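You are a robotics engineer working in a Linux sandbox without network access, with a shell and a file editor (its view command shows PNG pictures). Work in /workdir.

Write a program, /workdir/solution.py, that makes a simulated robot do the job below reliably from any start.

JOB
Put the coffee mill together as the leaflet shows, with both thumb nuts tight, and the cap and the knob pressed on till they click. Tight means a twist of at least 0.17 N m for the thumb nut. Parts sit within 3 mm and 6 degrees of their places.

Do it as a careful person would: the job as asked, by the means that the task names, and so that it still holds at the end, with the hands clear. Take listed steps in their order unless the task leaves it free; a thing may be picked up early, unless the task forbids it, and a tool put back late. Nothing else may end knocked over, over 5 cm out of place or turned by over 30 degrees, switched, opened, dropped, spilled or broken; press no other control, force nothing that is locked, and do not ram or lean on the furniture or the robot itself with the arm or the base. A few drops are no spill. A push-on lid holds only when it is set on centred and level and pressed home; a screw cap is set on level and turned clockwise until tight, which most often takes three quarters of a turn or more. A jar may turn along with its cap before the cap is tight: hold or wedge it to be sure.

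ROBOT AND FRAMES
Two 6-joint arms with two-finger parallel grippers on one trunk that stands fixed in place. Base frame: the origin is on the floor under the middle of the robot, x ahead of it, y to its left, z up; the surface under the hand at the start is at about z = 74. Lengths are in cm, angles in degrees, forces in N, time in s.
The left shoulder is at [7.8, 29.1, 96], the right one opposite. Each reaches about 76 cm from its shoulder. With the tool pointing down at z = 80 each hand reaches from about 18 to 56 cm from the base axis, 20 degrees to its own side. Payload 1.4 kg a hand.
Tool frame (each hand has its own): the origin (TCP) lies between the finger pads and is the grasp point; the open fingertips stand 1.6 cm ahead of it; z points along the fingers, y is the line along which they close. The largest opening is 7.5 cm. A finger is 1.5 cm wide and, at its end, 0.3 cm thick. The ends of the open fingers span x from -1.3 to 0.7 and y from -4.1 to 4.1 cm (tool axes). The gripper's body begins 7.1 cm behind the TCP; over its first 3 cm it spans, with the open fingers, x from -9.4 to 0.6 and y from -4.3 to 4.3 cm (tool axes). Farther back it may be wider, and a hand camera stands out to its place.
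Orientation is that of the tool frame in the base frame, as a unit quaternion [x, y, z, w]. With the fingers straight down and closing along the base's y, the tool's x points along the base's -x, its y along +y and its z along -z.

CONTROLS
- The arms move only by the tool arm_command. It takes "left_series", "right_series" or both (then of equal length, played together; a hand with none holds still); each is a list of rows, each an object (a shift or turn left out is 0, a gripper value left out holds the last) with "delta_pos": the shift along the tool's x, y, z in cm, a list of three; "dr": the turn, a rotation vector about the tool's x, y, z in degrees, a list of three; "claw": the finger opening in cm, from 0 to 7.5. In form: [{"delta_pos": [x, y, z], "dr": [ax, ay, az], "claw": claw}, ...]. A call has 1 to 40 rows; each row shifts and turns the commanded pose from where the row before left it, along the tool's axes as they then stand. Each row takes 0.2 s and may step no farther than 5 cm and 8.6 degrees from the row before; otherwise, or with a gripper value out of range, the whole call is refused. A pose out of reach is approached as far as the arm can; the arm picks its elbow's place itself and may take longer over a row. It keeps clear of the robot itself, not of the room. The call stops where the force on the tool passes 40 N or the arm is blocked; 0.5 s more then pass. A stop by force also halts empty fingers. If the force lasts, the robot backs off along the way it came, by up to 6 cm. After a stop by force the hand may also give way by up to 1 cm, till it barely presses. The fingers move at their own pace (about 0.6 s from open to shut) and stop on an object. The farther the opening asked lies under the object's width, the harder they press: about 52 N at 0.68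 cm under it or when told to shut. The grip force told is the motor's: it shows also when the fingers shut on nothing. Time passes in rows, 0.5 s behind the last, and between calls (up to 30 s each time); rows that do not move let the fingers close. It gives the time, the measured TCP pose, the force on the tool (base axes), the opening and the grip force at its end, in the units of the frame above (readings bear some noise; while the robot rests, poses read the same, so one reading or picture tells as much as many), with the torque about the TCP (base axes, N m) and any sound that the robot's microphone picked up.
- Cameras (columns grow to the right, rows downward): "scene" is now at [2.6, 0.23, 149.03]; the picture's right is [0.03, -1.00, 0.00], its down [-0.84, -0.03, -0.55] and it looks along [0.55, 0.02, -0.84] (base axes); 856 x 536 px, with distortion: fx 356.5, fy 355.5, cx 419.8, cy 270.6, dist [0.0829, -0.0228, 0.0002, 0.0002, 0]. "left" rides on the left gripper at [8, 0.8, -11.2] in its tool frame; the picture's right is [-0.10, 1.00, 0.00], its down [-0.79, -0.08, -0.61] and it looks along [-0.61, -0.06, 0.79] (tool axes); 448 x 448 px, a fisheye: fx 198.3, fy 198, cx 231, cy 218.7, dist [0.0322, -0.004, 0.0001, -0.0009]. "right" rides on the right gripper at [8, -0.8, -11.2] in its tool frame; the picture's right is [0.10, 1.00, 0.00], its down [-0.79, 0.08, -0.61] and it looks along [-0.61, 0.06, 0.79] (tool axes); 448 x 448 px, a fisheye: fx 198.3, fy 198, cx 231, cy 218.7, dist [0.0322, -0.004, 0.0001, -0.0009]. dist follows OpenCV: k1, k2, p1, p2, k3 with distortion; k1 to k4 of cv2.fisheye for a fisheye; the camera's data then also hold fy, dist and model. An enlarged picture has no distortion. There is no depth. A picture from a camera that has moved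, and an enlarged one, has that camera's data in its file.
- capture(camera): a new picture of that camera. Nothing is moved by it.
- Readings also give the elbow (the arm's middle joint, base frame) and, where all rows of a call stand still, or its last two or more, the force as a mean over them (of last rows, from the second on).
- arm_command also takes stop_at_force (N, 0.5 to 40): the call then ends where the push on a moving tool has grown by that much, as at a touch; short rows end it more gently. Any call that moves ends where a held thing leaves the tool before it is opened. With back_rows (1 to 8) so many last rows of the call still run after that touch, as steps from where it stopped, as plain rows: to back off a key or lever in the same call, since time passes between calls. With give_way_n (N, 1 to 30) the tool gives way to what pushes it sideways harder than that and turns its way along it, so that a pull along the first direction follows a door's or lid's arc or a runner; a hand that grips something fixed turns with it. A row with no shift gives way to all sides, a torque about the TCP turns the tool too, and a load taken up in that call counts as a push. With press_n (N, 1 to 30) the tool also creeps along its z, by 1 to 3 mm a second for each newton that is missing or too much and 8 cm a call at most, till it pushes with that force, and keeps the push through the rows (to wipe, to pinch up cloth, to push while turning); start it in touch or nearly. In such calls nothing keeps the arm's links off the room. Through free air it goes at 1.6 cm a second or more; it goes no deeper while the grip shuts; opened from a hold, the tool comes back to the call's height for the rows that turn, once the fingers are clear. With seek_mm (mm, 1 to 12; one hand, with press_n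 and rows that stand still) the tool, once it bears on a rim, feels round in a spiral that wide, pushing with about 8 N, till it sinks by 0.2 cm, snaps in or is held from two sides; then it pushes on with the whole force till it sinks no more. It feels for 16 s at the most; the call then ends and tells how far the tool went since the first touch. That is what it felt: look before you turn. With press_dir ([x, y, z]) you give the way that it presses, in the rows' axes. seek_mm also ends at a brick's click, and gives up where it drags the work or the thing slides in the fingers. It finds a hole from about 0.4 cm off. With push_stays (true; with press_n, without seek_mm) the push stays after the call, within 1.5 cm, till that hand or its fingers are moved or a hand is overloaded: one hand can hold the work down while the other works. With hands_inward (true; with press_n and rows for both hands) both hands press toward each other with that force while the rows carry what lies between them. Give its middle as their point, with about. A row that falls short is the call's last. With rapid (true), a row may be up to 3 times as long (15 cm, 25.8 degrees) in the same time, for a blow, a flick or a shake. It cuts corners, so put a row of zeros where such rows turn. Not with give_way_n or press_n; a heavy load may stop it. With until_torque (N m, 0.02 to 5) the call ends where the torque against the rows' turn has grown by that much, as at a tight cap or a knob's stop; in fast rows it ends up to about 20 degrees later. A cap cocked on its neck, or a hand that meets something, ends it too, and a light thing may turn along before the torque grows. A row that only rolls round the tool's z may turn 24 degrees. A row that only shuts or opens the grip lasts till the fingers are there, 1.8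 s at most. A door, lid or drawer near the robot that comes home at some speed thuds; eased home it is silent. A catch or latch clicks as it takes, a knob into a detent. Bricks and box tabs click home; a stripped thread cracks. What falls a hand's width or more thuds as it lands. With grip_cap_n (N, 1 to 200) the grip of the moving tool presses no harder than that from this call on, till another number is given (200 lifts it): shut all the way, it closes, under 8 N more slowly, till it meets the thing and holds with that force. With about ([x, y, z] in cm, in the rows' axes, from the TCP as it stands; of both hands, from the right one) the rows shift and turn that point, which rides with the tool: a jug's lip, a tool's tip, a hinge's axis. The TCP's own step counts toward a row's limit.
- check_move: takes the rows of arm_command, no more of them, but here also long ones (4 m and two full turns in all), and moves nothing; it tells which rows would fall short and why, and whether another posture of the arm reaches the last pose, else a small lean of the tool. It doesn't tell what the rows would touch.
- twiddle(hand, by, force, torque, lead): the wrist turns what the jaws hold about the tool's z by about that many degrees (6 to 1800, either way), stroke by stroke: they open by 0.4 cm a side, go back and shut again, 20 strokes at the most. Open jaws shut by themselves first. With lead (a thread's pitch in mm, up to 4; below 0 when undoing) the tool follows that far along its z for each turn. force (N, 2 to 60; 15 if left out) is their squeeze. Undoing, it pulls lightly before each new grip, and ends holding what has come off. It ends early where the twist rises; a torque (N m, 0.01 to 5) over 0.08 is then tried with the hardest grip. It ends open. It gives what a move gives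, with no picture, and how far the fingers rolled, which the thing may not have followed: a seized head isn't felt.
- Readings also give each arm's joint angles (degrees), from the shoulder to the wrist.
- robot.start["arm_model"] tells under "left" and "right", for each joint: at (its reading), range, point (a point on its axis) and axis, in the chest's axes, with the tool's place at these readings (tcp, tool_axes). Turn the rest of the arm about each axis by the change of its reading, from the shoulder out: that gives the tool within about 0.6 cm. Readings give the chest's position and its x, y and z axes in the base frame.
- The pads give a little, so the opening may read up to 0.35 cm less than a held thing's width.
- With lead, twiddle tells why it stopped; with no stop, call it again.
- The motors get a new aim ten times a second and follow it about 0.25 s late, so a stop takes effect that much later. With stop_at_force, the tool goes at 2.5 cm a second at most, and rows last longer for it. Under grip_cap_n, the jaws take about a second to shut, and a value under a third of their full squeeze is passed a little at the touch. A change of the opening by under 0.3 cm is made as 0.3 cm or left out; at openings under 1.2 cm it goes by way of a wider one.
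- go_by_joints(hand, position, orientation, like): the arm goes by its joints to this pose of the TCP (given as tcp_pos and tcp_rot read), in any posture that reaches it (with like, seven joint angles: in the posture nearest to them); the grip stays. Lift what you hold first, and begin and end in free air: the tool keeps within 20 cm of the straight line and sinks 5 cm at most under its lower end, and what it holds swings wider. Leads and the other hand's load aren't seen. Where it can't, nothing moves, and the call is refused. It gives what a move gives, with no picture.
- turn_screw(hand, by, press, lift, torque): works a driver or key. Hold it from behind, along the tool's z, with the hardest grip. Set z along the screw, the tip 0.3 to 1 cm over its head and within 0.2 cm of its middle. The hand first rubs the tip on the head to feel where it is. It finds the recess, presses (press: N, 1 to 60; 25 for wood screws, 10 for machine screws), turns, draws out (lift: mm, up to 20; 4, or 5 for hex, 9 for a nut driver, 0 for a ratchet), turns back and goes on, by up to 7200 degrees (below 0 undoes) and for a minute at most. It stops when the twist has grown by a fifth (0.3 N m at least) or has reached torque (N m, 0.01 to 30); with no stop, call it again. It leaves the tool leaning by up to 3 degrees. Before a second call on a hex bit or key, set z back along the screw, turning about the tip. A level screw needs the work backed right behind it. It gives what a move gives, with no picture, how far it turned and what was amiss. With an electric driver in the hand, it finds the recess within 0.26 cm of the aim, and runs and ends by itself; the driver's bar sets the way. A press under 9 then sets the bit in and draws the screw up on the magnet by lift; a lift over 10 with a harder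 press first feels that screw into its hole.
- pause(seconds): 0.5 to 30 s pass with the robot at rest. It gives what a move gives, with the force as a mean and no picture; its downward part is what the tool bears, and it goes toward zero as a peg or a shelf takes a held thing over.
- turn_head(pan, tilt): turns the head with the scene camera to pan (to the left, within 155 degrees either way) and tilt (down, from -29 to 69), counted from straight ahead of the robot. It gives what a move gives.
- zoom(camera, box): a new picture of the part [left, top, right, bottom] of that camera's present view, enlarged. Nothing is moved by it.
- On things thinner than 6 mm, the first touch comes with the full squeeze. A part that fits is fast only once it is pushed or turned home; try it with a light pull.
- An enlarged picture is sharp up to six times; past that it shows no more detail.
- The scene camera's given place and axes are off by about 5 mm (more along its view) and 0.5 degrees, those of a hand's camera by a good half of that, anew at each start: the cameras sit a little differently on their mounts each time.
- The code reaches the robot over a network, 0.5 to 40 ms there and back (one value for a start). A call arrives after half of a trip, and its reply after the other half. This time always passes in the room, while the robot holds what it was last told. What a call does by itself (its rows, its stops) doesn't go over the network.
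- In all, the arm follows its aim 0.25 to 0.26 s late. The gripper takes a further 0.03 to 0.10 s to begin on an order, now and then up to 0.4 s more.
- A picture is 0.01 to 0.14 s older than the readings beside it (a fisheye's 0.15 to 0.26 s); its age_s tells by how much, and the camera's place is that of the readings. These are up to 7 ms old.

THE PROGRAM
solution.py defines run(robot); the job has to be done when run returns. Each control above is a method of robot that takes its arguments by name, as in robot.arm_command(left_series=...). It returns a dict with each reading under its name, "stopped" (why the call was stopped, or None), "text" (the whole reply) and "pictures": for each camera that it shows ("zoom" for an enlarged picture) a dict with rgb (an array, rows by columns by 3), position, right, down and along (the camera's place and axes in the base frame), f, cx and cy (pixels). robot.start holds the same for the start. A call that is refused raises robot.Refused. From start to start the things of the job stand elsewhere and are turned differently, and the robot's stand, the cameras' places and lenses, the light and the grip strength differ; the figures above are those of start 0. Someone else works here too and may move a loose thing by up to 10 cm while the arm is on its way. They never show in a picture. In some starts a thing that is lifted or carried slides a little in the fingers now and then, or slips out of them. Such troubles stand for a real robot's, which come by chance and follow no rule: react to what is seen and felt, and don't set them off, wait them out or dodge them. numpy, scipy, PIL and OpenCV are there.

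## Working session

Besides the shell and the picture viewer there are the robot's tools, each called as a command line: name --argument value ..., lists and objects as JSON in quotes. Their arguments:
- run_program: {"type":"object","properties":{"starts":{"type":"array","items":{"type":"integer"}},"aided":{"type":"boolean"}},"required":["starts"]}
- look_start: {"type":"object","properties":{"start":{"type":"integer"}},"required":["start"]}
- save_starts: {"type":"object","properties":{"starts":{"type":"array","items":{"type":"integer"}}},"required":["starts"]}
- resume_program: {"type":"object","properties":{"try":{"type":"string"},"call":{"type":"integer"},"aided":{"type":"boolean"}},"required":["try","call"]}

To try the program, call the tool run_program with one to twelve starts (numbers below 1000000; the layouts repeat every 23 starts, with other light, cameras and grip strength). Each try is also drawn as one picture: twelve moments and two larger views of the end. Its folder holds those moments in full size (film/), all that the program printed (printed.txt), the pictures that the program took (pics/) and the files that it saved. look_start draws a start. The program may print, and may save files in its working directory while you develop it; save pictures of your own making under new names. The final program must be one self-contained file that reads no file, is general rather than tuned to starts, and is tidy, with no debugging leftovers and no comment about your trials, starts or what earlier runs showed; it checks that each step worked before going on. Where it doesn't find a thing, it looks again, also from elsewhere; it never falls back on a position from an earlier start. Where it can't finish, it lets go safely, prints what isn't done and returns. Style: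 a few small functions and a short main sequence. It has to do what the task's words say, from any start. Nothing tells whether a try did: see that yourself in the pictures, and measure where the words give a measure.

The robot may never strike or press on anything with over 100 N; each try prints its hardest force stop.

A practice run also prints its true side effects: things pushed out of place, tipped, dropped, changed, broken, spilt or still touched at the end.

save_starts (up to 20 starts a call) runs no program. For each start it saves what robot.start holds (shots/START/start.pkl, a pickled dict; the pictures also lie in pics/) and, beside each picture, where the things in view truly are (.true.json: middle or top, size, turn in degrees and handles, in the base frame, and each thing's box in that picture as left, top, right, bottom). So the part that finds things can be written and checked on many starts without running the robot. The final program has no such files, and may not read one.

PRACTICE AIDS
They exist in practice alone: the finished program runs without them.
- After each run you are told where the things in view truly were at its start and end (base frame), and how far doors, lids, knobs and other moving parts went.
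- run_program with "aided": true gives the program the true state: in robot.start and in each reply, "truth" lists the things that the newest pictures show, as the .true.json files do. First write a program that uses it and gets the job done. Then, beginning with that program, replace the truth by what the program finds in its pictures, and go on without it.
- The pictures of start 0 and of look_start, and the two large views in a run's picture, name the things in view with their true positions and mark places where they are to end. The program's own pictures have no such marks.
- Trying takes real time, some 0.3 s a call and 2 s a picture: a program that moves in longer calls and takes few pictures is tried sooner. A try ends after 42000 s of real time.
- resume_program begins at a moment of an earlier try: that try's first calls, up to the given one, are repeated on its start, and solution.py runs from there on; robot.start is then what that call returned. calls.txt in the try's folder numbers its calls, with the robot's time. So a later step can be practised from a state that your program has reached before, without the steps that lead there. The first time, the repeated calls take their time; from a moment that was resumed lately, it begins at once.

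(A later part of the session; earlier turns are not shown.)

```bash
cd /workdir && ls -la . src dev && wc -l src/*
```

```text
.:
total 88
drwxr-xr-x 10 agent agent  4096 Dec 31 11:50 .
drwxr-xr-x 22 root  root   4096 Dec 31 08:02 ..
drwxr-xr-x  2 agent agent  4096 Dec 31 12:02 dev
drwxr-xr-x  3 agent agent  4096 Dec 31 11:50 old
drwxr-xr-x  2 agent agent  4096 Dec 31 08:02 pics
drwxr-xr-x 38 agent agent  4096 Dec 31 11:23 runs
drwxr-xr-x 20 agent agent  4096 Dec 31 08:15 shots
-rw-r--r--  1 agent agent 37522 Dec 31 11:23 solution.py
drwxr-xr-x  2 agent agent  4096 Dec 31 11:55 src
drwxr-xr-x  3 agent agent  4096 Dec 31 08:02 start0
drwxr-xr-x  2 agent agent  4096 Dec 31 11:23 tmp

dev:
total 196
drwxr-xr-x  2 agent agent  4096 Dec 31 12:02 .
drwxr-xr-x 10 agent agent  4096 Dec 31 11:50 ..
-rw-r--r--  1 agent agent  2583 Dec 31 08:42 arm0.py
-rw-r--r--  1 agent agent  4071 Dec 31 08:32 base0.py
-rw-r--r--  1 agent agent  3633 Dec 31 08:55 bundle.py
-rw-r--r--  1 agent agent  1082 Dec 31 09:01 cam.pkl
-rw-r--r--  1 agent agent  7577 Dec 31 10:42 exp.py
-rw-r--r--  1 agent agent  1413 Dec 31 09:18 fing.py
-rw-r--r--  1 agent agent  1842 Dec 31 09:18 fing2.py
-rw-r--r--  1 agent agent 71168 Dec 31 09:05 kin.pkl
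-rw-r--r--  1 agent agent   763 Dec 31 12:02 lay.py
-rw-r--r--  1 agent agent  1059 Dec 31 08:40 load.py
-rwxr-xr-x  1 agent agent   238 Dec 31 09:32 mk.sh
-rw-r--r--  1 agent agent   967 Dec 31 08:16 mont.py
-rw-r--r--  1 agent agent   784 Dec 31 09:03 o1.txt
-rw-r--r--  1 agent agent   482 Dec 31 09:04 o2.txt
-rw-r--r--  1 agent agent  1517 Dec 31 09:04 par.json
-rw-r--r--  1 agent agent  4127 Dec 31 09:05 pm.py
-rw-r--r--  1 agent agent  1831 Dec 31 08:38 rec.py
-rw-r--r--  1 agent agent   382 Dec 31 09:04 t1.py
-rw-r--r--  1 agent agent  2302 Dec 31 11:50 t10.py
-rw-r--r--  1 agent agent   568 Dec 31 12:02 t11.py
-rw-r--r--  1 agent agent  1807 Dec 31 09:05 t2.py
-rw-r--r--  1 agent agent  1063 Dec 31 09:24 t3.py
-rw-r--r--  1 agent agent   309 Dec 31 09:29 t4.py
-rw-r--r--  1 agent agent   342 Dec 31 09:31 t5.py
-rw-r--r--  1 agent agent   707 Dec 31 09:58 t6.py
-rw-r--r--  1 agent agent   901 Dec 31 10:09 t7.py
-rw-r--r--  1 agent agent   676 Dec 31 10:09 t8.py
-rw-r--r--  1 agent agent   609 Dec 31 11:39 t9.py

src:
total 64
drwxr-xr-x  2 agent agent  4096 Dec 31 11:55 .
drwxr-xr-x 10 agent agent  4096 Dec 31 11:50 ..
-rw-r--r--  1 agent agent  4463 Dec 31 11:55 a_geom.py
-rw-r--r--  1 agent agent  6407 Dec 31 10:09 b_shapes.py
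-rw-r--r--  1 agent agent  4081 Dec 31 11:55 c_parts.py
-rw-r--r--  1 agent agent  7473 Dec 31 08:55 d_fit.py
-rw-r--r--  1 agent agent  8731 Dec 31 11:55 e_arm.py
-rw-r--r--  1 agent agent 12530 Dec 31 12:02 f_plan.py
  130 src/a_geom.py
  132 src/b_shapes.py
   71 src/c_parts.py
  124 src/d_fit.py
  169 src/e_arm.py
  247 src/f_plan.py
  873 total
```

```bash
cd /workdir && cat src/a_geom.py src/b_shapes.py src/c_parts.py
```

```text
import contextlib
import itertools
from dataclasses import dataclass, field

import cv2
import numpy as np
from numpy.linalg import inv, norm
from scipy import ndimage
from scipy.linalg import block_diag
from scipy.spatial import ConvexHull, KDTree
from scipy.spatial.transform import Rotation

# ---------------------------------------------------------------- poses (4 x 4, cm and degrees)

TABLE = 74.0


class Trouble(Exception):
    """A step did not go as it should."""


def shift(x=0.0, y=0.0, z=0.0):
    pose = np.eye(4)
    pose[:3, 3] = x, y, z
    return pose


def turn(x=0.0, y=0.0, z=0.0):
    pose = np.eye(4)
    pose[:3, :3] = cv2.Rodrigues(np.radians([x, y, z]))[0]
    return pose


def place(pose):
    return pose[:3, 3].copy()


def rotvec(pose):
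    return Rotation.from_matrix(pose[:3, :3]).as_rotvec(degrees=True)


def carry(pose, points):
    return np.asarray(points, float) @ pose[:3, :3].T + pose[:3, 3]


def nudged(pose, change):
    """The pose shifted by change[:3] and turned on the spot by change[3:], in the outer axes."""
    return shift(*(place(pose) + change[:3])) @ turn(*change[3:]) @ shift(*-place(pose)) @ pose


def gap(start, end):
    """The change that takes one pose to the other."""
    return np.r_[place(end) - place(start), rotvec(end @ inv(start))]


def lever(arm):
    """Turns a change of pose at one point into the change at a point that is fixed to it."""
    return np.block([[np.eye(3), np.radians(np.cross(np.eye(3), arm)).T], [np.zeros((3, 3)), np.eye(3)]])


def bearing(vector):
    return np.degrees(np.arctan2(vector[1], vector[0]))


def yaw(pose):
    return bearing(pose[:, 0])


def tilt(pose):
    return np.degrees(np.arccos(np.clip(pose[2, 2], -1, 1)))


def standing(x, y, angle=0.0):
    return shift(x, y, TABLE) @ turn(z=angle)


def wrap(angle, period=360.0):
    return (angle + period / 2) % period - period / 2


# ---------------------------------------------------------------- the arms' kinematics

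SHOULDER = {"left": np.array([6.0, 30.0, 96.0]), "right": np.array([6.0, -30.0, 96.0])}
UPPER_ARM, FOREARM, FOREARM_KINK, WRIST_LINK = 26.4, 25.224, 13.8, 7.4
WRIST_TO_TCP = shift(4.4, 0, 16.63)
LOWEST, HIGHEST = np.array([[-120, -40, 28, -88, -88, -118], [120, 118, 170, 88, 88, 118]])


def joint_frames(side, q):
    """The frames of the six joints, and last the tool's."""
    links = [shift(*SHOULDER[side]) @ turn(z=q[0]), shift(x=2) @ turn(y=q[1]),
             shift(z=UPPER_ARM) @ turn(y=q[2] - FOREARM_KINK), shift(z=FOREARM) @ turn(y=q[3] + FOREARM_KINK),
             shift(z=WRIST_LINK) @ turn(x=q[4]), turn(z=q[5]), WRIST_TO_TCP]
    return list(itertools.accumulate(links, np.matmul))


def tool_pose(side, q):
    return joint_frames(side, q)[-1]


def joints(side, poses):
    """The joint angles for one or many tool poses; for one out of reach, the elbow is just past its range."""
    x, y, z = np.moveaxis(poses[..., :3, :] @ inv(WRIST_TO_TCP)[:, 3] - SHOULDER[side], -1, 0)
    swing, (along, across, upward) = np.arctan2(y, x), np.moveaxis(poses[..., :3, :3], (-2, -1), (0, 1))
    ahead, aside = np.cos(swing) * along + np.sin(swing) * across, np.cos(swing) * across - np.sin(swing) * along
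    pitch = np.arctan2(ahead[2], upward[2]) % (2 * np.pi)
    out, up = np.hypot(x, y) - 2 - WRIST_LINK * np.sin(pitch), z - WRIST_LINK * np.cos(pitch)
    bend = np.arccos(np.clip((out**2 + up**2 - UPPER_ARM**2 - FOREARM**2) / (2 * UPPER_ARM * FOREARM), -1, 0.97))
    lift = np.arctan2(out, up) - np.arctan2(FOREARM * np.sin(bend), UPPER_ARM + FOREARM * np.cos(bend))
    angles = [swing, lift, bend, pitch - lift - bend, -np.arcsin(aside[2].clip(-1, 1)), np.arctan2(aside[0], aside[1])]
    return np.degrees(np.stack(angles, -1)) + [0, 0, FOREARM_KINK, -FOREARM_KINK, 0, 0]


def jacobian(side, q):
    """The tool's shift (cm) and turn (degrees) for one degree of each joint."""
    *frames, tool = joint_frames(side, q)
    axes = np.array([frame[:3, k] for frame, k in zip(frames, (2, 1, 1, 1, 0, 2))])
    levers = place(tool) - [place(frame) for frame in frames]
    return np.c_[np.radians(np.cross(axes, levers)), axes].T


def hand_pose(point, heading, lean):
    """The tool with its fingertips at a point, closing level, and leaning from straight down towards a heading."""
    return shift(*point) @ turn(z=heading) @ turn(y=180 - lean) @ shift(z=-1.6)


def outward(side, point):
    return bearing(np.asarray(point)[:2] - SHOULDER[side][:2])


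# ---------------------------------------------------------------- shapes; a model is a list of (shape, pose)


def spaced(start, end, step):
    count = int(norm(end - start) / step + 0.613)
    return start + np.outer((np.arange(count) + 0.5) / max(count, 1), end - start)


class Turned:
    """A solid of revolution about z. Its (radius, z) corners run from the bottom inside, out, up and back in."""

    def __init__(self, corners, soft=()):
        self.start = np.array(corners, float) + np.outer(np.arange(len(corners)), [0, 1e-4])
        self.end = np.roll(self.start, -1, axis=0)
        self.normal = (self.end - self.start) @ [[0, -1], [1, 0]]
        self.sharp = ~np.isin(np.arange(len(corners)), soft)
        angles = np.linspace(0, 2 * np.pi, 12, endpoint=False)
        self.corners = np.array([(r * np.cos(a), r * np.sin(a), z) for r, z in corners for a in angles])

    def edges(self, eye, step):
        """Rows of point and direction along the creases and the outline that face the eye."""
        found, away, side = [], norm(eye[:2]), np.arctan2(eye[1], eye[0])
        for k, (r, z) in enumerate(self.start):
            angles = np.linspace(0, 2 * np.pi, int(2 * np.pi * r / step), endpoint=False)
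            cos, sin, one = np.cos(angles + side), np.sin(angles + side), np.ones(len(angles))
            before, after = self.normal[[k - 1, k]] @ [away * np.cos(angles) - r, (eye[2] - z) * one] > 0
            found.append(np.c_[r * cos, r * sin, z * one, -sin, cos, 0 * one][(before != after) | after & self.sharp[k]])
            graze = (r - (eye[2] - z) * self.normal[k, 1] / self.normal[k, 0]) / away
            if abs(graze) < 1 and self.normal[k, 0] > 0.01:
                for angle in side + np.arccos(graze), side - np.arccos(graze):
                    lift = np.array([[np.cos(angle), np.sin(angle), 0], [0, 0, 1]])
                    points = spaced(self.start[k] @ lift, self.end[k] @ lift, step)
                    found.append(np.c_[points, 0 * points + (self.end[k] - self.start[k]) @ lift])
        return np.vstack(found)

    def surface(self, step):
        profile = np.vstack([self.start, *(spaced(a, b, step) for a, b in zip(self.start, self.end))])
        return np.array([(r * np.cos(a), r * np.sin(a), z) for r, z in profile
                         for a in np.arange(0, 2 * np.pi, step / (r + 0.2))])

    def hides(self, points, rays):
        """Whether each ray, from its point on, passes through the surface."""
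        (r0, z0), (r1, z1) = self.start.T[:, :, None], self.end.T[:, :, None]
        slope = (r1 - r0) / (z1 - z0)
        radius, growth = r0 + slope * (points[:, 2] - z0), slope * rays[:, 2]
        a = (rays[:, :2]**2).sum(1) - growth**2
        b = (rays[:, :2] * points[:, :2]).sum(1) - radius * growth
        square = b**2 - a * ((points[:, :2]**2).sum(1) - radius**2)
        way = (-b + np.multiply.outer([-1, 1], np.sqrt(np.abs(square)))) / a
        z = points[:, 2] + way * rays[:, 2]
        return ((square > 0) & (way > 0) & ((z - z0) * (z - z1) <= 0)).any((0, 1))


class Block:
    """A convex solid, given by its corners."""

    def __init__(self, corners):
        self.corners = np.array(corners, float)
        hull = ConvexHull(self.corners)
        self.planes, self.faces = hull.equations, self.corners[hull.simplices]
        self.creases = [(i, j, self.corners[np.delete(hull.simplices[i], k)])
                        for (i, k), j in np.ndenumerate(hull.neighbors)
                        if i < j and self.planes[i, :3] @ self.planes[j, :3] < 0.99]

    def edges(self, eye, step):
        found, facing = [np.zeros((0, 6))], self.planes @ np.r_[eye, 1] > 0
        for i, j, (start, end) in self.creases:
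            if facing[i] or facing[j]:
                points = spaced(start, end, step)
                found.append(np.hstack([points, 0 * points + end - start]))
        return np.vstack(found)

    def surface(self, step):
        count = int(norm(np.ptp(self.corners, axis=0)) / step) + 1
        shares = np.array([(i, j, count - i - j) for i in range(count + 1) for j in range(count + 1 - i)]) / count
        return (shares @ self.faces).reshape(-1, 3)

    def hides(self, points, rays):
        closing = rays @ self.planes[:, :3].T + 1e-12
        way = -(points @ self.planes[:, :3].T + self.planes[:, 3]) / closing
        return np.where(closing < 0, way, 0).max(1).clip(0) < np.where(closing > 0, way, np.inf).min(1)


def turned(corners, soft=(), x=0.0, y=0.0):
    return [(Turned(corners, soft), shift(x, y))]


def tube(inner, outer, bottom, top, x=0.0, y=0.0):
    return turned([(inner, bottom), (outer, bottom), (outer, top), (inner, top)], x=x, y=y)


def box(xs, ys, zs):
    return [(Block(list(itertools.product(xs, ys, zs))), np.eye(4))]


def posed(model, pose):
    return [(shape, pose @ local) for shape, local in model]


def outline(model, eye, step, others=()):
    """Points and directions along those edges of a model that neither it nor the others hide."""
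    rows = [(shape.edges(carry(inv(pose), eye), step), pose) for shape, pose in model]
    points = np.vstack([carry(pose, row[:, :3]) for row, pose in rows])
    directions = np.vstack([row[:, 3:] @ pose[:3, :3].T for row, pose in rows])
    for shape, pose in [*model, *others]:
        rays = (eye - points) / norm(eye - points, axis=1)[:, None]
        seen = ~shape.hides(carry(inv(pose), points + 0.05 * rays), rays @ pose[:3, :3])
        points, directions = points[seen], directions[seen]
    return points, directions / norm(directions, axis=1)[:, None]


def corners(model):
    return np.vstack([carry(pose, shape.corners) for shape, pose in model])



def surface(model, step=0.6):
    """Points all over a model, about a step apart."""
    points = np.vstack([carry(pose, shape.surface(step)) for shape, pose in model])
    return points[np.unique(np.round(points / (0.7 * step)), axis=0, return_index=True)[1]]


def clearance(blocks, pose, points):
    """How far the nearest point stays from a model of blocks at a pose; 3 cm at the most."""
    points, least = carry(inv(pose), points), 3.0
    for block, local in blocks:
        own = carry(inv(local), points)
        own = own[((own > block.corners.min(0) - least) & (own < block.corners.max(0) + least)).all(1)]
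        least = (own @ block.planes[:, :3].T + block.planes[:, 3]).max(1).min(initial=least)
    return least


# ---------------------------------------------------------------- the parts, each standing on z = 0

DECK = 9.7
STUD = [(0, DECK), (0.285, DECK), (0.285, 11.36), (0.22, 11.5), (0, 11.5)]
MODEL = {
    "case": box((-6.6, 6.6), (-6.6, 6.6), (8.57, DECK)) + box((-6.77, 6.77), (-6.77, 6.77), (0.4, 1.13))
    + box((-5.8, 5.8), (-5.8, 5.8), (5.28, 8.57)) + box((-5.8, -2.9), (-5.8, 5.8), (1.13, 5.28))
    + box((2.9, 5.8), (-5.8, 5.8), (1.13, 5.28)) + box((-5.7, 5.7), (4.2, 5.8), (1.13, 5.28))
    + box((-2.5, 2.5), (-5.81, -5.5), (6.07, 7.67)) + turned([(2.35, DECK), (0, DECK + 0.01)])
    + turned(STUD, [2], 5, 5) + turned(STUD, [2], -5, -5),
    "holder": box((-3, 3), (-3, 3), (0, 2)),
    "shaft": turned([(0, 0), (0.3, 0), (0.3, 1), (0.8, 1), (0.8, 2.6), (1.3, 2.6), (1.3, 3.05), (0.55, 5.13),
                     (0.445, 5.13), (0.445, 11.2), (0, 11.2)], [6]) + box((-0.29, 0.29), (-0.29, 0.29), (11.2, 12.45))
    + turned([(0, 12.45), (0.245, 12.45), (0.245, 13.3), (0.16, 13.4), (0, 13.4)], [2]),
    "ring": turned([(1.635, 0), (1.92, 0), (2.016, 0.12), (2.016, 2.8), (1.635, 2.8), (1.2, 1.4)], [0, 1, 5]),
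    "hopper": turned([(1.6, 0), (2.5, 0), (2.5, 1.25), (3.593, 2.99), (3.593, 4.6), (3.287, 4.6), (3.287, 2.99),
                      (1.6, 1.25)], [0, 2, 3, 6, 7])
    + turned([(0.484, 3), (0.947, 3), (0.947, 4), (0.484, 4)], [0, 1])
    + box((2.3, 8.167), (-1.09, 1.09), (0, 0.36)) + turned([(0.378, 0.36), (0, 0.37)], x=7.08)
    + box((-8.167, -2.3), (-1.09, 1.09), (0, 0.36)) + turned([(0.378, 0.36), (0, 0.37)], x=-7.08),
    "nut": turned([(0.326, 0), (0.73, 0), (0.73, 0.41), (1.209, 0.41), (1.209, 1.39), (0.326, 1.39)], [0]),
    "lid": turned([(0.505, 0), (2.9, 0), (2.9, 0.28), (3.504, 0.28), (3.504, 0.706), (1.198, 0.706), (1.198, 1.71),
                   (0.505, 1.71)], [0]),
    "spacer": turned([(0.479, 0), (0.896, 0), (0.896, 1.02), (0.479, 1.02)], [0]),
    "crank": box((-0.887, 0.887), (-0.887, 0.887), (0, 1.136)) + box((-0.344, 0.344), (-0.344, 0.344), (0.8, 1.138))
    + box((0.7, 7.4), (-0.576, 0.576), (0.04, 0.713))
    + turned([(0, 0), (1.087, 0), (1.087, 0.88), (0.29, 0.88), (0.29, 1.98), (0.21, 2.08), (0, 2.08)], [4], x=8.21),
    "cap": turned([(0, 0), (0.785, 0), (0.785, 1.096), (0.71, 1.452), (0.333, 1.772), (0, 1.772)], [3, 4]),
    "knob": turned([(0, 0), (0.775, 0), (0.993, 0.873), (1.446, 1.955), (1.446, 2.829), (0.897, 3.436), (0, 3.436)], [2, 3]),
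    "drawer": box((-2.745, 2.745), (-3.9, 6.06), (0, 3.6)) + box((-2.415, 2.415), (-3.34, 5.73), (3.3, 3.602))
    + box((-3.145, 3.145), (-4.28, -3.67), (0.06, 4.29)) + posed(tube(0, 0.87, 5.2, 6.06), shift(z=2.08) @ turn(x=90)),
}
SURFACE = {kind: surface(model) for kind, model in MODEL.items()}


@dataclass(eq=False)
class Thing:
    """A part at a pose, with the parts that are mounted on it; their poses are in its frame."""
    kind: str
    pose: np.ndarray
    parts: list = field(default_factory=list)

    @property
    def model(self):
        return MODEL[self.kind] + [shape for part in self.parts for shape in part.shapes]

    @property
    def shapes(self):
        return posed(self.model, self.pose)

    @property
    def points(self):
        return carry(self.pose, np.vstack([SURFACE[self.kind], *(part.points for part in self.parts)]))

    def part(self, kind):
        return [part for part in self.parts if part.kind == kind][-1]


FINGER = [(1.6, -0.557, 0.626, 0, 0.291), (-1.014, -2.636, 0.624, 0.048, 0.739), (-6, -7.5, 0.696, 0.401, 2.744)]

GRIPPER = (box((-9.4, 0.7), (-4.5, 4.5), (-10.1, -6.2)) + box((-8.4, -0.4), (-4, 4), (-22, -10.1))
           + box((0, 10.3), (-2.2, 2.2), (-13.7, -10)))
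FOREARM_SHAPE, WRIST_SHAPE = box((-4, 4), (-4, 4), (0, FOREARM + 3)), box((-4, 4), (-4, 4), (0, WRIST_LINK + 3))


def fingers(width):
    """The fingers in the tool's frame, from their cross-sections: z, x from, x to, y from, y to."""
    return [(Block([(x, side * (width / 2 + y), cut[0]) for cut in cuts for x in cut[1:3] for y in cut[3:]]), np.eye(4))
            for side in (1, -1) for cuts in zip(FINGER, FINGER[1:])]
```

```bash
cd /workdir && cat src/d_fit.py src/e_arm.py
```

```text
# ---------------------------------------------------------------- fitting a model to the edges in pictures


def camera_pose(data):
    return np.r_[np.c_[data["right"], data["down"], data["along"], data["position"]], [[0, 0, 0, 1]]]


class Picture:
    """A picture without distortion, and the pose of its camera."""

    def __init__(self, data, pose=None):
        self.rgb, self.f, self.centre = data["rgb"], data["f"], np.array([data["cx"], data["cy"]])
        self.pose = camera_pose(data) if pose is None else pose
        self.size = np.array(self.rgb.shape[1::-1])
        self.smooth = cv2.GaussianBlur(self.rgb.astype(np.float32), (0, 0), 0.8)
        self.grain = max(0.4, np.median(norm(self.smooth[::5, 2::5] - self.smooth[::5, :-2:5], axis=2)) / 2)

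    def pixels(self, points):
        local = carry(inv(self.pose), points)
        return self.centre + self.f * local[..., :2] / np.maximum(local[..., 2:], 0.1)

    def on_level(self, pixels, z):
        rays = (np.asarray(pixels) - self.centre) / self.f @ self.pose[:3, :2].T + self.pose[:3, 2]
        return place(self.pose) + rays * (z - self.pose[2, 3]) / rays[..., 2:]

    def scale(self, point):
        return self.f / max(carry(inv(self.pose), point)[2], 1.0)

    def trace(self, model, pose, others, step):
        """A model's edge pixels, their normals, and how the pixels move with a change of the pose."""
        points, directions = outline(posed(model, pose), place(self.pose), step / self.scale(place(pose)), others)
        pixels = self.pixels(points)
        inside = ((pixels > 2) & (pixels < self.size - 3)).all(1)
        points, directions, pixels = points[inside], directions[inside], pixels[inside]
        normals = (self.pixels(points + 1e-3 * directions) - pixels) @ [[0, 1], [-1, 0]]
        moves = [axis + 0 * points for axis in np.eye(3)] + [np.cross(np.radians(axis), points - place(pose)) for axis in np.eye(3)]
        flow = np.stack([self.pixels(points + 1e-3 * move) - pixels for move in moves], -1) * 1e3
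        return pixels, normals / (norm(normals, axis=1)[:, None] + 1e-12), flow

    def edges_across(self, pixels, normals, reach):
        """Offsets and strengths (0 to 1) of the picture's edges along each normal."""
        offsets = np.arange(-reach - 4.0, reach + 5)
        spots = (pixels[:, None, None] + normals[:, None, None] * offsets[:, None]
                 + (normals @ [[0, 1], [-1, 0]])[:, None, None] * np.linspace(-3, 3, 5)[:, None, None])
        strips = cv2.remap(self.smooth, spots.reshape(len(pixels), -1, 2).astype(np.float32), None, cv2.INTER_CUBIC,
                           borderMode=cv2.BORDER_REPLICATE).reshape(len(pixels), 5, -1, 3)
        across = norm(np.gradient(strips.mean(1), axis=1), axis=2)
        along = norm(strips[:, 3:].mean(1) - strips[:, :2].mean(1), axis=2)[:, 4:-4] / 4.5
        before, here, after = across[:, 3:-5], across[:, 4:-4], across[:, 5:-3]
        clear = (here - 2 * along - 0.5 * np.minimum(across[:, 1:-7], across[:, 7:-1]) - 0.3 * self.grain).clip(0)
        strength = ((here > before) & (here >= after)) * clear / (clear + 1.5 * self.grain)
        return offsets[4:-4] + 0.5 * (after - before) / (2 * here - before - after).clip(1e-3), strength

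    def edge_maps(self, low, high, cell):
        """For eight directions, how edgy each cell of a part of the picture is."""
        fine = max(1.0, cell / 3)
        size = np.maximum(((high - low) / fine).astype(int), 8)
        part = cv2.warpAffine(cv2.GaussianBlur(self.smooth, (0, 0), 0.7 * fine), np.c_[np.eye(2), -low] / fine,
                              tuple(size), borderMode=cv2.BORDER_REPLICATE)
        down, right = np.gradient(part, axis=(0, 1))
        angles = np.arange(8, dtype=np.float32) * np.pi / 8
        steep = np.array([norm(right * np.cos(a) + down * np.sin(a), axis=2) for a in angles])
        clear = (steep - 2 * np.roll(steep, 4, 0) - ndimage.grey_opening(steep, (1, 7, 7)) - 0.5 * self.grain).clip(0)
        return clear / (clear + 1.0 + self.grain), fine


def search(model, pose, picture, spread, others=()):
    """The rough pose, within about twice the spread, at which most of a model's edges show in the picture."""
    size = np.ptp(picture.pixels(corners(posed(model, pose))), axis=0).clip(20, 500).mean()
    pixels, normals, flow = picture.trace(model, pose, others, max(2.0, size / 25))
    if len(pixels) < 10:
        return pose
    margin = (2.5 * norm(flow * spread, axis=2).max(0) + 0.1 * size).clip(0, 250)
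    low, cell = (pixels.min(0) - margin).clip(0), max(1.0, size / 70)
    maps, fine = picture.edge_maps(low, np.minimum(pixels.max(0) + margin, picture.size), cell)
    layers = np.round(np.arctan2(normals[:, 1], normals[:, 0]) * 8 / np.pi).astype(int) % 8
    stir = np.einsum("nki,nkj->ij", flow * spread, flow * spread) / len(pixels)
    random, best = np.random.default_rng(0), np.zeros((1, 6))
    for wander, slack in (1e3, 4), (4, 2), (2, 1), (1, 0.5):
        width = 2 * int(slack * cell / fine * 0.6) + 1
        wide = ndimage.uniform_filter(ndimage.maximum_filter(maps, (1, width, width)), (1, width, width))
        wide -= 0.7 * ndimage.uniform_filter(wide, (1, 4 * width + 9, 4 * width + 9))
        steps = random.multivariate_normal(np.zeros(6), inv(np.eye(6) + 4 * stir / (wander * cell)**2), 4000)
        tries = np.r_[best, np.resize(best, steps.shape) + steps * (1 if wander > 4 else 0.7)]
        spots = ((pixels - low)[:, :, None] + flow * spread @ tries.T) / fine + 0.5
        rows, columns = spots[:, 1].clip(0, wide.shape[1] - 1).astype(int), spots[:, 0].clip(0, wide.shape[2] - 1).astype(int)
        scores = wide[layers[:, None], rows, columns].mean(0) - 0.002 * (tries**2).sum(1)
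        best = tries[np.argsort(-scores)[:int(20 * slack)]]
    return nudged(pose, best[0] * spread)


@dataclass
class Fit:
    pose: np.ndarray
    share: float


def refine(model, pose, pictures, spread, others=(), expected=None, reach=6):
    """Draws a model's edges onto the pictures'. The fit's share tells how many of them were found."""
    expected, share = pose if expected is None else expected, 0.0
    stiffness = np.diag(np.maximum(spread, 1e-4)**-2.0)
    for blurs in np.geomspace(reach / 2, 0.7, 18).reshape(3, 6):
        traces = [(picture, *picture.trace(model, pose, others, 4)) for picture in pictures]
        found = [(*picture.edges_across(pixels, normals, reach), np.einsum("nk,nkj->nj", normals, flow))
                 for picture, pixels, normals, flow in traces if len(pixels) > 5]
        if not found:
            return Fit(pose, 0.0)
        offsets, strength, slopes = (np.vstack(column) for column in zip(*found))
        change, pull = np.zeros(6), gap(pose, expected)
        for blur in np.repeat(blurs, 3):
            miss = offsets - (slopes @ change)[:, None]
            weights = strength * np.exp(-0.5 * (miss / blur)**2)
            weights /= weights.sum(1, keepdims=True) + 0.25
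            normal = 0.3 * slopes.T * weights.sum(1) @ slopes + stiffness
            change = np.linalg.solve(normal, 0.3 * slopes.T @ (weights * offsets).sum(1) + stiffness @ pull)
        pose, share = nudged(pose, change), (2 * strength * np.exp(-0.5 * miss**2)).max(1).clip(0, 1).mean()
    return Fit(pose, float(share))


def locate(model, pose, picture, spread, others=()):
    spread = np.asarray(spread, float)
    return refine(model, search(model, pose, picture, spread, others), [picture], spread, others, pose)


# ---------------------------------------------------------------- cameras and arms

STIFFNESS = np.array([60, 68, 70, 14, 5, 3.5])  # of each joint, N m a radian
SHAKE = np.array([0.4, 1, -1.2, 0.6, 0.6, 0.7])  # degrees that free each joint from its friction
DRIFT = np.diag([0.07] * 6 + [0.08, 0.08, 0.05, 0.05, 0.05, 0.2])**2  # of the offsets and a thing between two looks
LEAST_SHARE = 0.45


def zoom(robot, camera, pose, points):
    """An enlarged picture that takes in the points, from a camera that is at the pose."""
    lens, local = robot.start["pictures"][camera], carry(inv(pose), points)
    size, flat = np.array(lens["rgb"].shape[1::-1]), (local[:, :2] / local[:, 2:].clip(1)).clip(-1.2, 1.2)
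    height = size[1] * max((np.ptp(flat, axis=0) / size).max(), 1 / (6 * lens["f"]))
    ends = (flat.min(0) + flat.max(0)) / 2 + [[0, -height / 2], [0, height / 2]]
    aside = norm(ends, axis=1)[:, None]
    out = np.arctan(aside) if lens.get("model") == "fisheye" else aside
    pixels = [lens["cx"], lens["cy"]] + lens["f"] * ends * (out + lens["dist"][0] * out**3) / aside
    part = np.r_[(pixels.min(0) - [8, 0]).clip(0, size - 16), (pixels.max(0) + [8, 0]).clip(16, size)]
    return robot.zoom(camera=camera, box=part.tolist())["pictures"]["zoom"]


def around(points, margin):
    return (np.reshape(points, (-1, 1, 3)) + margin * np.r_[np.eye(3), -np.eye(3)]).reshape(-1, 3)


def line(start, end, step):
    """Poses from after the start to the end, at most a step (cm) or twice as many degrees apart."""
    change = gap(start, end)
    count = int(max(norm(change[:3]), norm(change[3:]) / 2) / step) + 1
    return [nudged(start, change * (k + 1) / count) for k in range(count)]


def shaken(postures, first, last):
    """The postures with a shake that goes from one strength to another."""
    return [q + SHAKE * (-1)**k * size for k, (q, size) in enumerate(zip(postures, np.linspace(first, last, len(postures))))]


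class Arm:
    """An arm whose true joint angles are the read ones plus offsets that it learns from its camera."""

    def __init__(self, robot, side):
        self.robot, self.side, self.load = robot, side, None
        self.offsets, self.sag = np.zeros(6), np.zeros(6)
        self.doubt = np.diag([1.0, 2, 2, 2, 2, 2])**2
        self.read(robot.start)
        self.aim = self.pose
        self.mount = inv(self.pose) @ camera_pose(robot.start["pictures"][side])

    def read(self, reply):
        pose = shift(*reply[self.side + "_tcp_pos"])
        pose[:3, :3] = Rotation.from_quat(reply[self.side + "_tcp_rot"]).as_matrix()
        self.reply, self.reading, self.width = reply, joints(self.side, pose), reply[self.side + "_grip_width"]

    @property
    def angles(self):
        return self.reading + self.offsets

    @property
    def pose(self):
        return tool_pose(self.side, self.angles)

    def play(self, postures, claw=None, **options):
        """Aims the joints at one posture a row, and gives the robot's reply."""
        rows = []
        for angles in postures:
            for pose in line(self.aim, tool_pose(self.side, angles - self.offsets), 4.25):
                step, self.aim = inv(self.aim) @ pose, pose
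                rows.append({"delta_pos": place(step).tolist(), "dr": rotvec(step).tolist()})
        if claw is not None:
            rows[0]["claw"] = float(np.clip(claw, 0, 7.5))
        for first in range(0, len(rows), 40):
            reply = self.robot.arm_command(**{self.side + "_series": rows[first:first + 40]}, **options)
            self.read(reply)
            if reply["stopped"] or "out of reach" in reply["text"]:
                self.relax()
                break
        if self.load and ("left the tool" in reply["text"] or self.width < 0.05):
            kind, self.load, self.sag = self.load.kind, None, np.zeros(6)
            raise Trouble(f"the {kind} slipped out of the fingers")
        return reply

    def relax(self):
        """Aims the arm at where it is."""
        self.aim = tool_pose(self.side, self.reading)
        with contextlib.suppress(self.robot.Refused):
            self.read(self.robot.go_by_joints(hand=self.side, position=place(self.aim).tolist(),
                                              orientation=Rotation.from_matrix(self.aim[:3, :3]).as_quat().tolist()))

    def posture(self, pose, force=(0, 0, 0)):
        """What to aim the joints at, to be at a pose and push there with a force (N)."""
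        angles = joints(self.side, pose)
        torques = np.degrees(jacobian(self.side, angles)[:3].T @ force) / 100
        return angles + self.sag + np.degrees(torques / STIFFNESS)

    def follow(self, poses, force=(0, 0, 0), **options):
        return self.play([self.posture(pose, force) for pose in [*poses, poses[-1]]], **options)

    def move(self, goal, step=1.0, **options):
        return self.follow(line(self.pose, goal, step), **options)

    def ease(self, goal):
        """Goes to a pose close by, with a dying shake that keeps the joints from sticking short of it."""
        *way, last = (self.posture(pose) for pose in line(self.pose, goal, 0.4))
        self.play(shaken(way[::-1], -0.6, -0.6)[::-1] + shaken([last] * 7, 0.9, 0.2) + [last] * 2)

    def settle(self, goal, within=0.06):
        """Goes exactly to a pose in free air, and learns on the way how the arm sags."""
        for _ in range(4):
            self.ease(goal)
            miss = gap(self.pose, goal)
            self.sag = (self.sag + (joints(self.side, goal) - self.angles) * min(1, 0.4 + 3 * norm(miss[:3]))).clip(-4, 4)
            if norm(miss[:3] * [1, 1, 0.4]) < within:
                return
        if norm(miss[:3]) > 0.5:
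            raise Trouble("the hand did not get to its place")

    def grip(self, width, force=200):
        return self.play([joints(self.side, self.aim) + self.offsets] * 3, claw=width, grip_cap_n=force)

    def hand(self):
        return posed(fingers(self.width) + (self.load.shapes if self.load else []), self.pose)

    def picture(self, points):
        return Picture(zoom(self.robot, self.side, self.pose @ self.mount, points), self.pose @ self.mount)

    def find_fingers(self):
        """Learns where the camera sits on the hand."""
        picture = self.picture(around(carry(self.pose, [[0, -4, 0], [0, 4, 0]]), 1.2))
        fit = locate(fingers(self.width), self.pose, picture, [0.35, 0.35, 0.35, 0.25, 0.25, 0.25])
        self.mount = inv(fit.pose) @ picture.pose

    def see(self, thing, spread, others, focus):
        """Where a thing shows in a picture of the focus; it is expected within a spread of its pose."""
        for spread in np.asarray(spread), 2.5 * np.asarray(spread) + [0.2, 0.2, 0.1, 0, 0, 1]:
            picture = self.picture(around(focus, 0.4 + 2 * spread[:2].max()))
            fit = locate(thing.model, thing.pose, picture, spread, others)
            fit = refine(thing.model, fit.pose, [picture], spread + [1, 1, 1, 3, 3, 3], others, reach=3)
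            if fit.share > LEAST_SHARE + 0.15:
                break
        if fit.share < LEAST_SHARE:
            raise Trouble(f"the {thing.kind} is not where it should be")
        return fit.pose

    def see_load(self, others):
        """Learns how the load lies in the fingers."""
        load = Thing(self.load.kind, self.pose @ self.load.pose)
        others = others + posed(fingers(self.width), self.pose)
        self.load.pose = inv(self.pose) @ self.see(load, [0.15, 0.15, 0.15, 2, 2, 2], others, corners(load.shapes))

    def expect(self, spread):
        """Begins to watch a new thing, whose pose is known within a spread."""
        self.doubt = block_diag(self.doubt[:6, :6], np.diag(spread)**2)

    def watch(self, thing, others, focus):
        """Looks at a thing, and corrects its pose and the offsets together (a Kalman filter)."""
        middle, size = (focus.min(0) + focus.max(0)) / 2, np.ptp(focus, axis=0).max()
        own = lever(middle - place(thing.pose))
        slopes = np.c_[lever(middle - place(self.pose)) @ jacobian(self.side, self.angles), -own]
        self.doubt = self.doubt + DRIFT
        expected = slopes @ self.doubt @ slopes.T
        seen = self.see(thing, np.sqrt(np.diag(expected)) + [0.05, 0.05, 0.05, 0.1, 0.1, 0.3], others + self.hand(), focus)
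        depth = (middle - place(self.pose @ self.mount)) * (0.002 + 0.015 / size)
        noise = block_diag(0.03**2 * np.eye(3) + np.outer(depth, depth), (0.1 + 20 / size**2)**2 * np.eye(3))
        gain = self.doubt @ slopes.T @ inv(expected + noise)
        change = gain @ own @ gap(seen, thing.pose)
        self.doubt = self.doubt - gain @ slopes @ self.doubt
        self.offsets, thing.pose = self.offsets + change[:6], nudged(thing.pose, change[6:])
```

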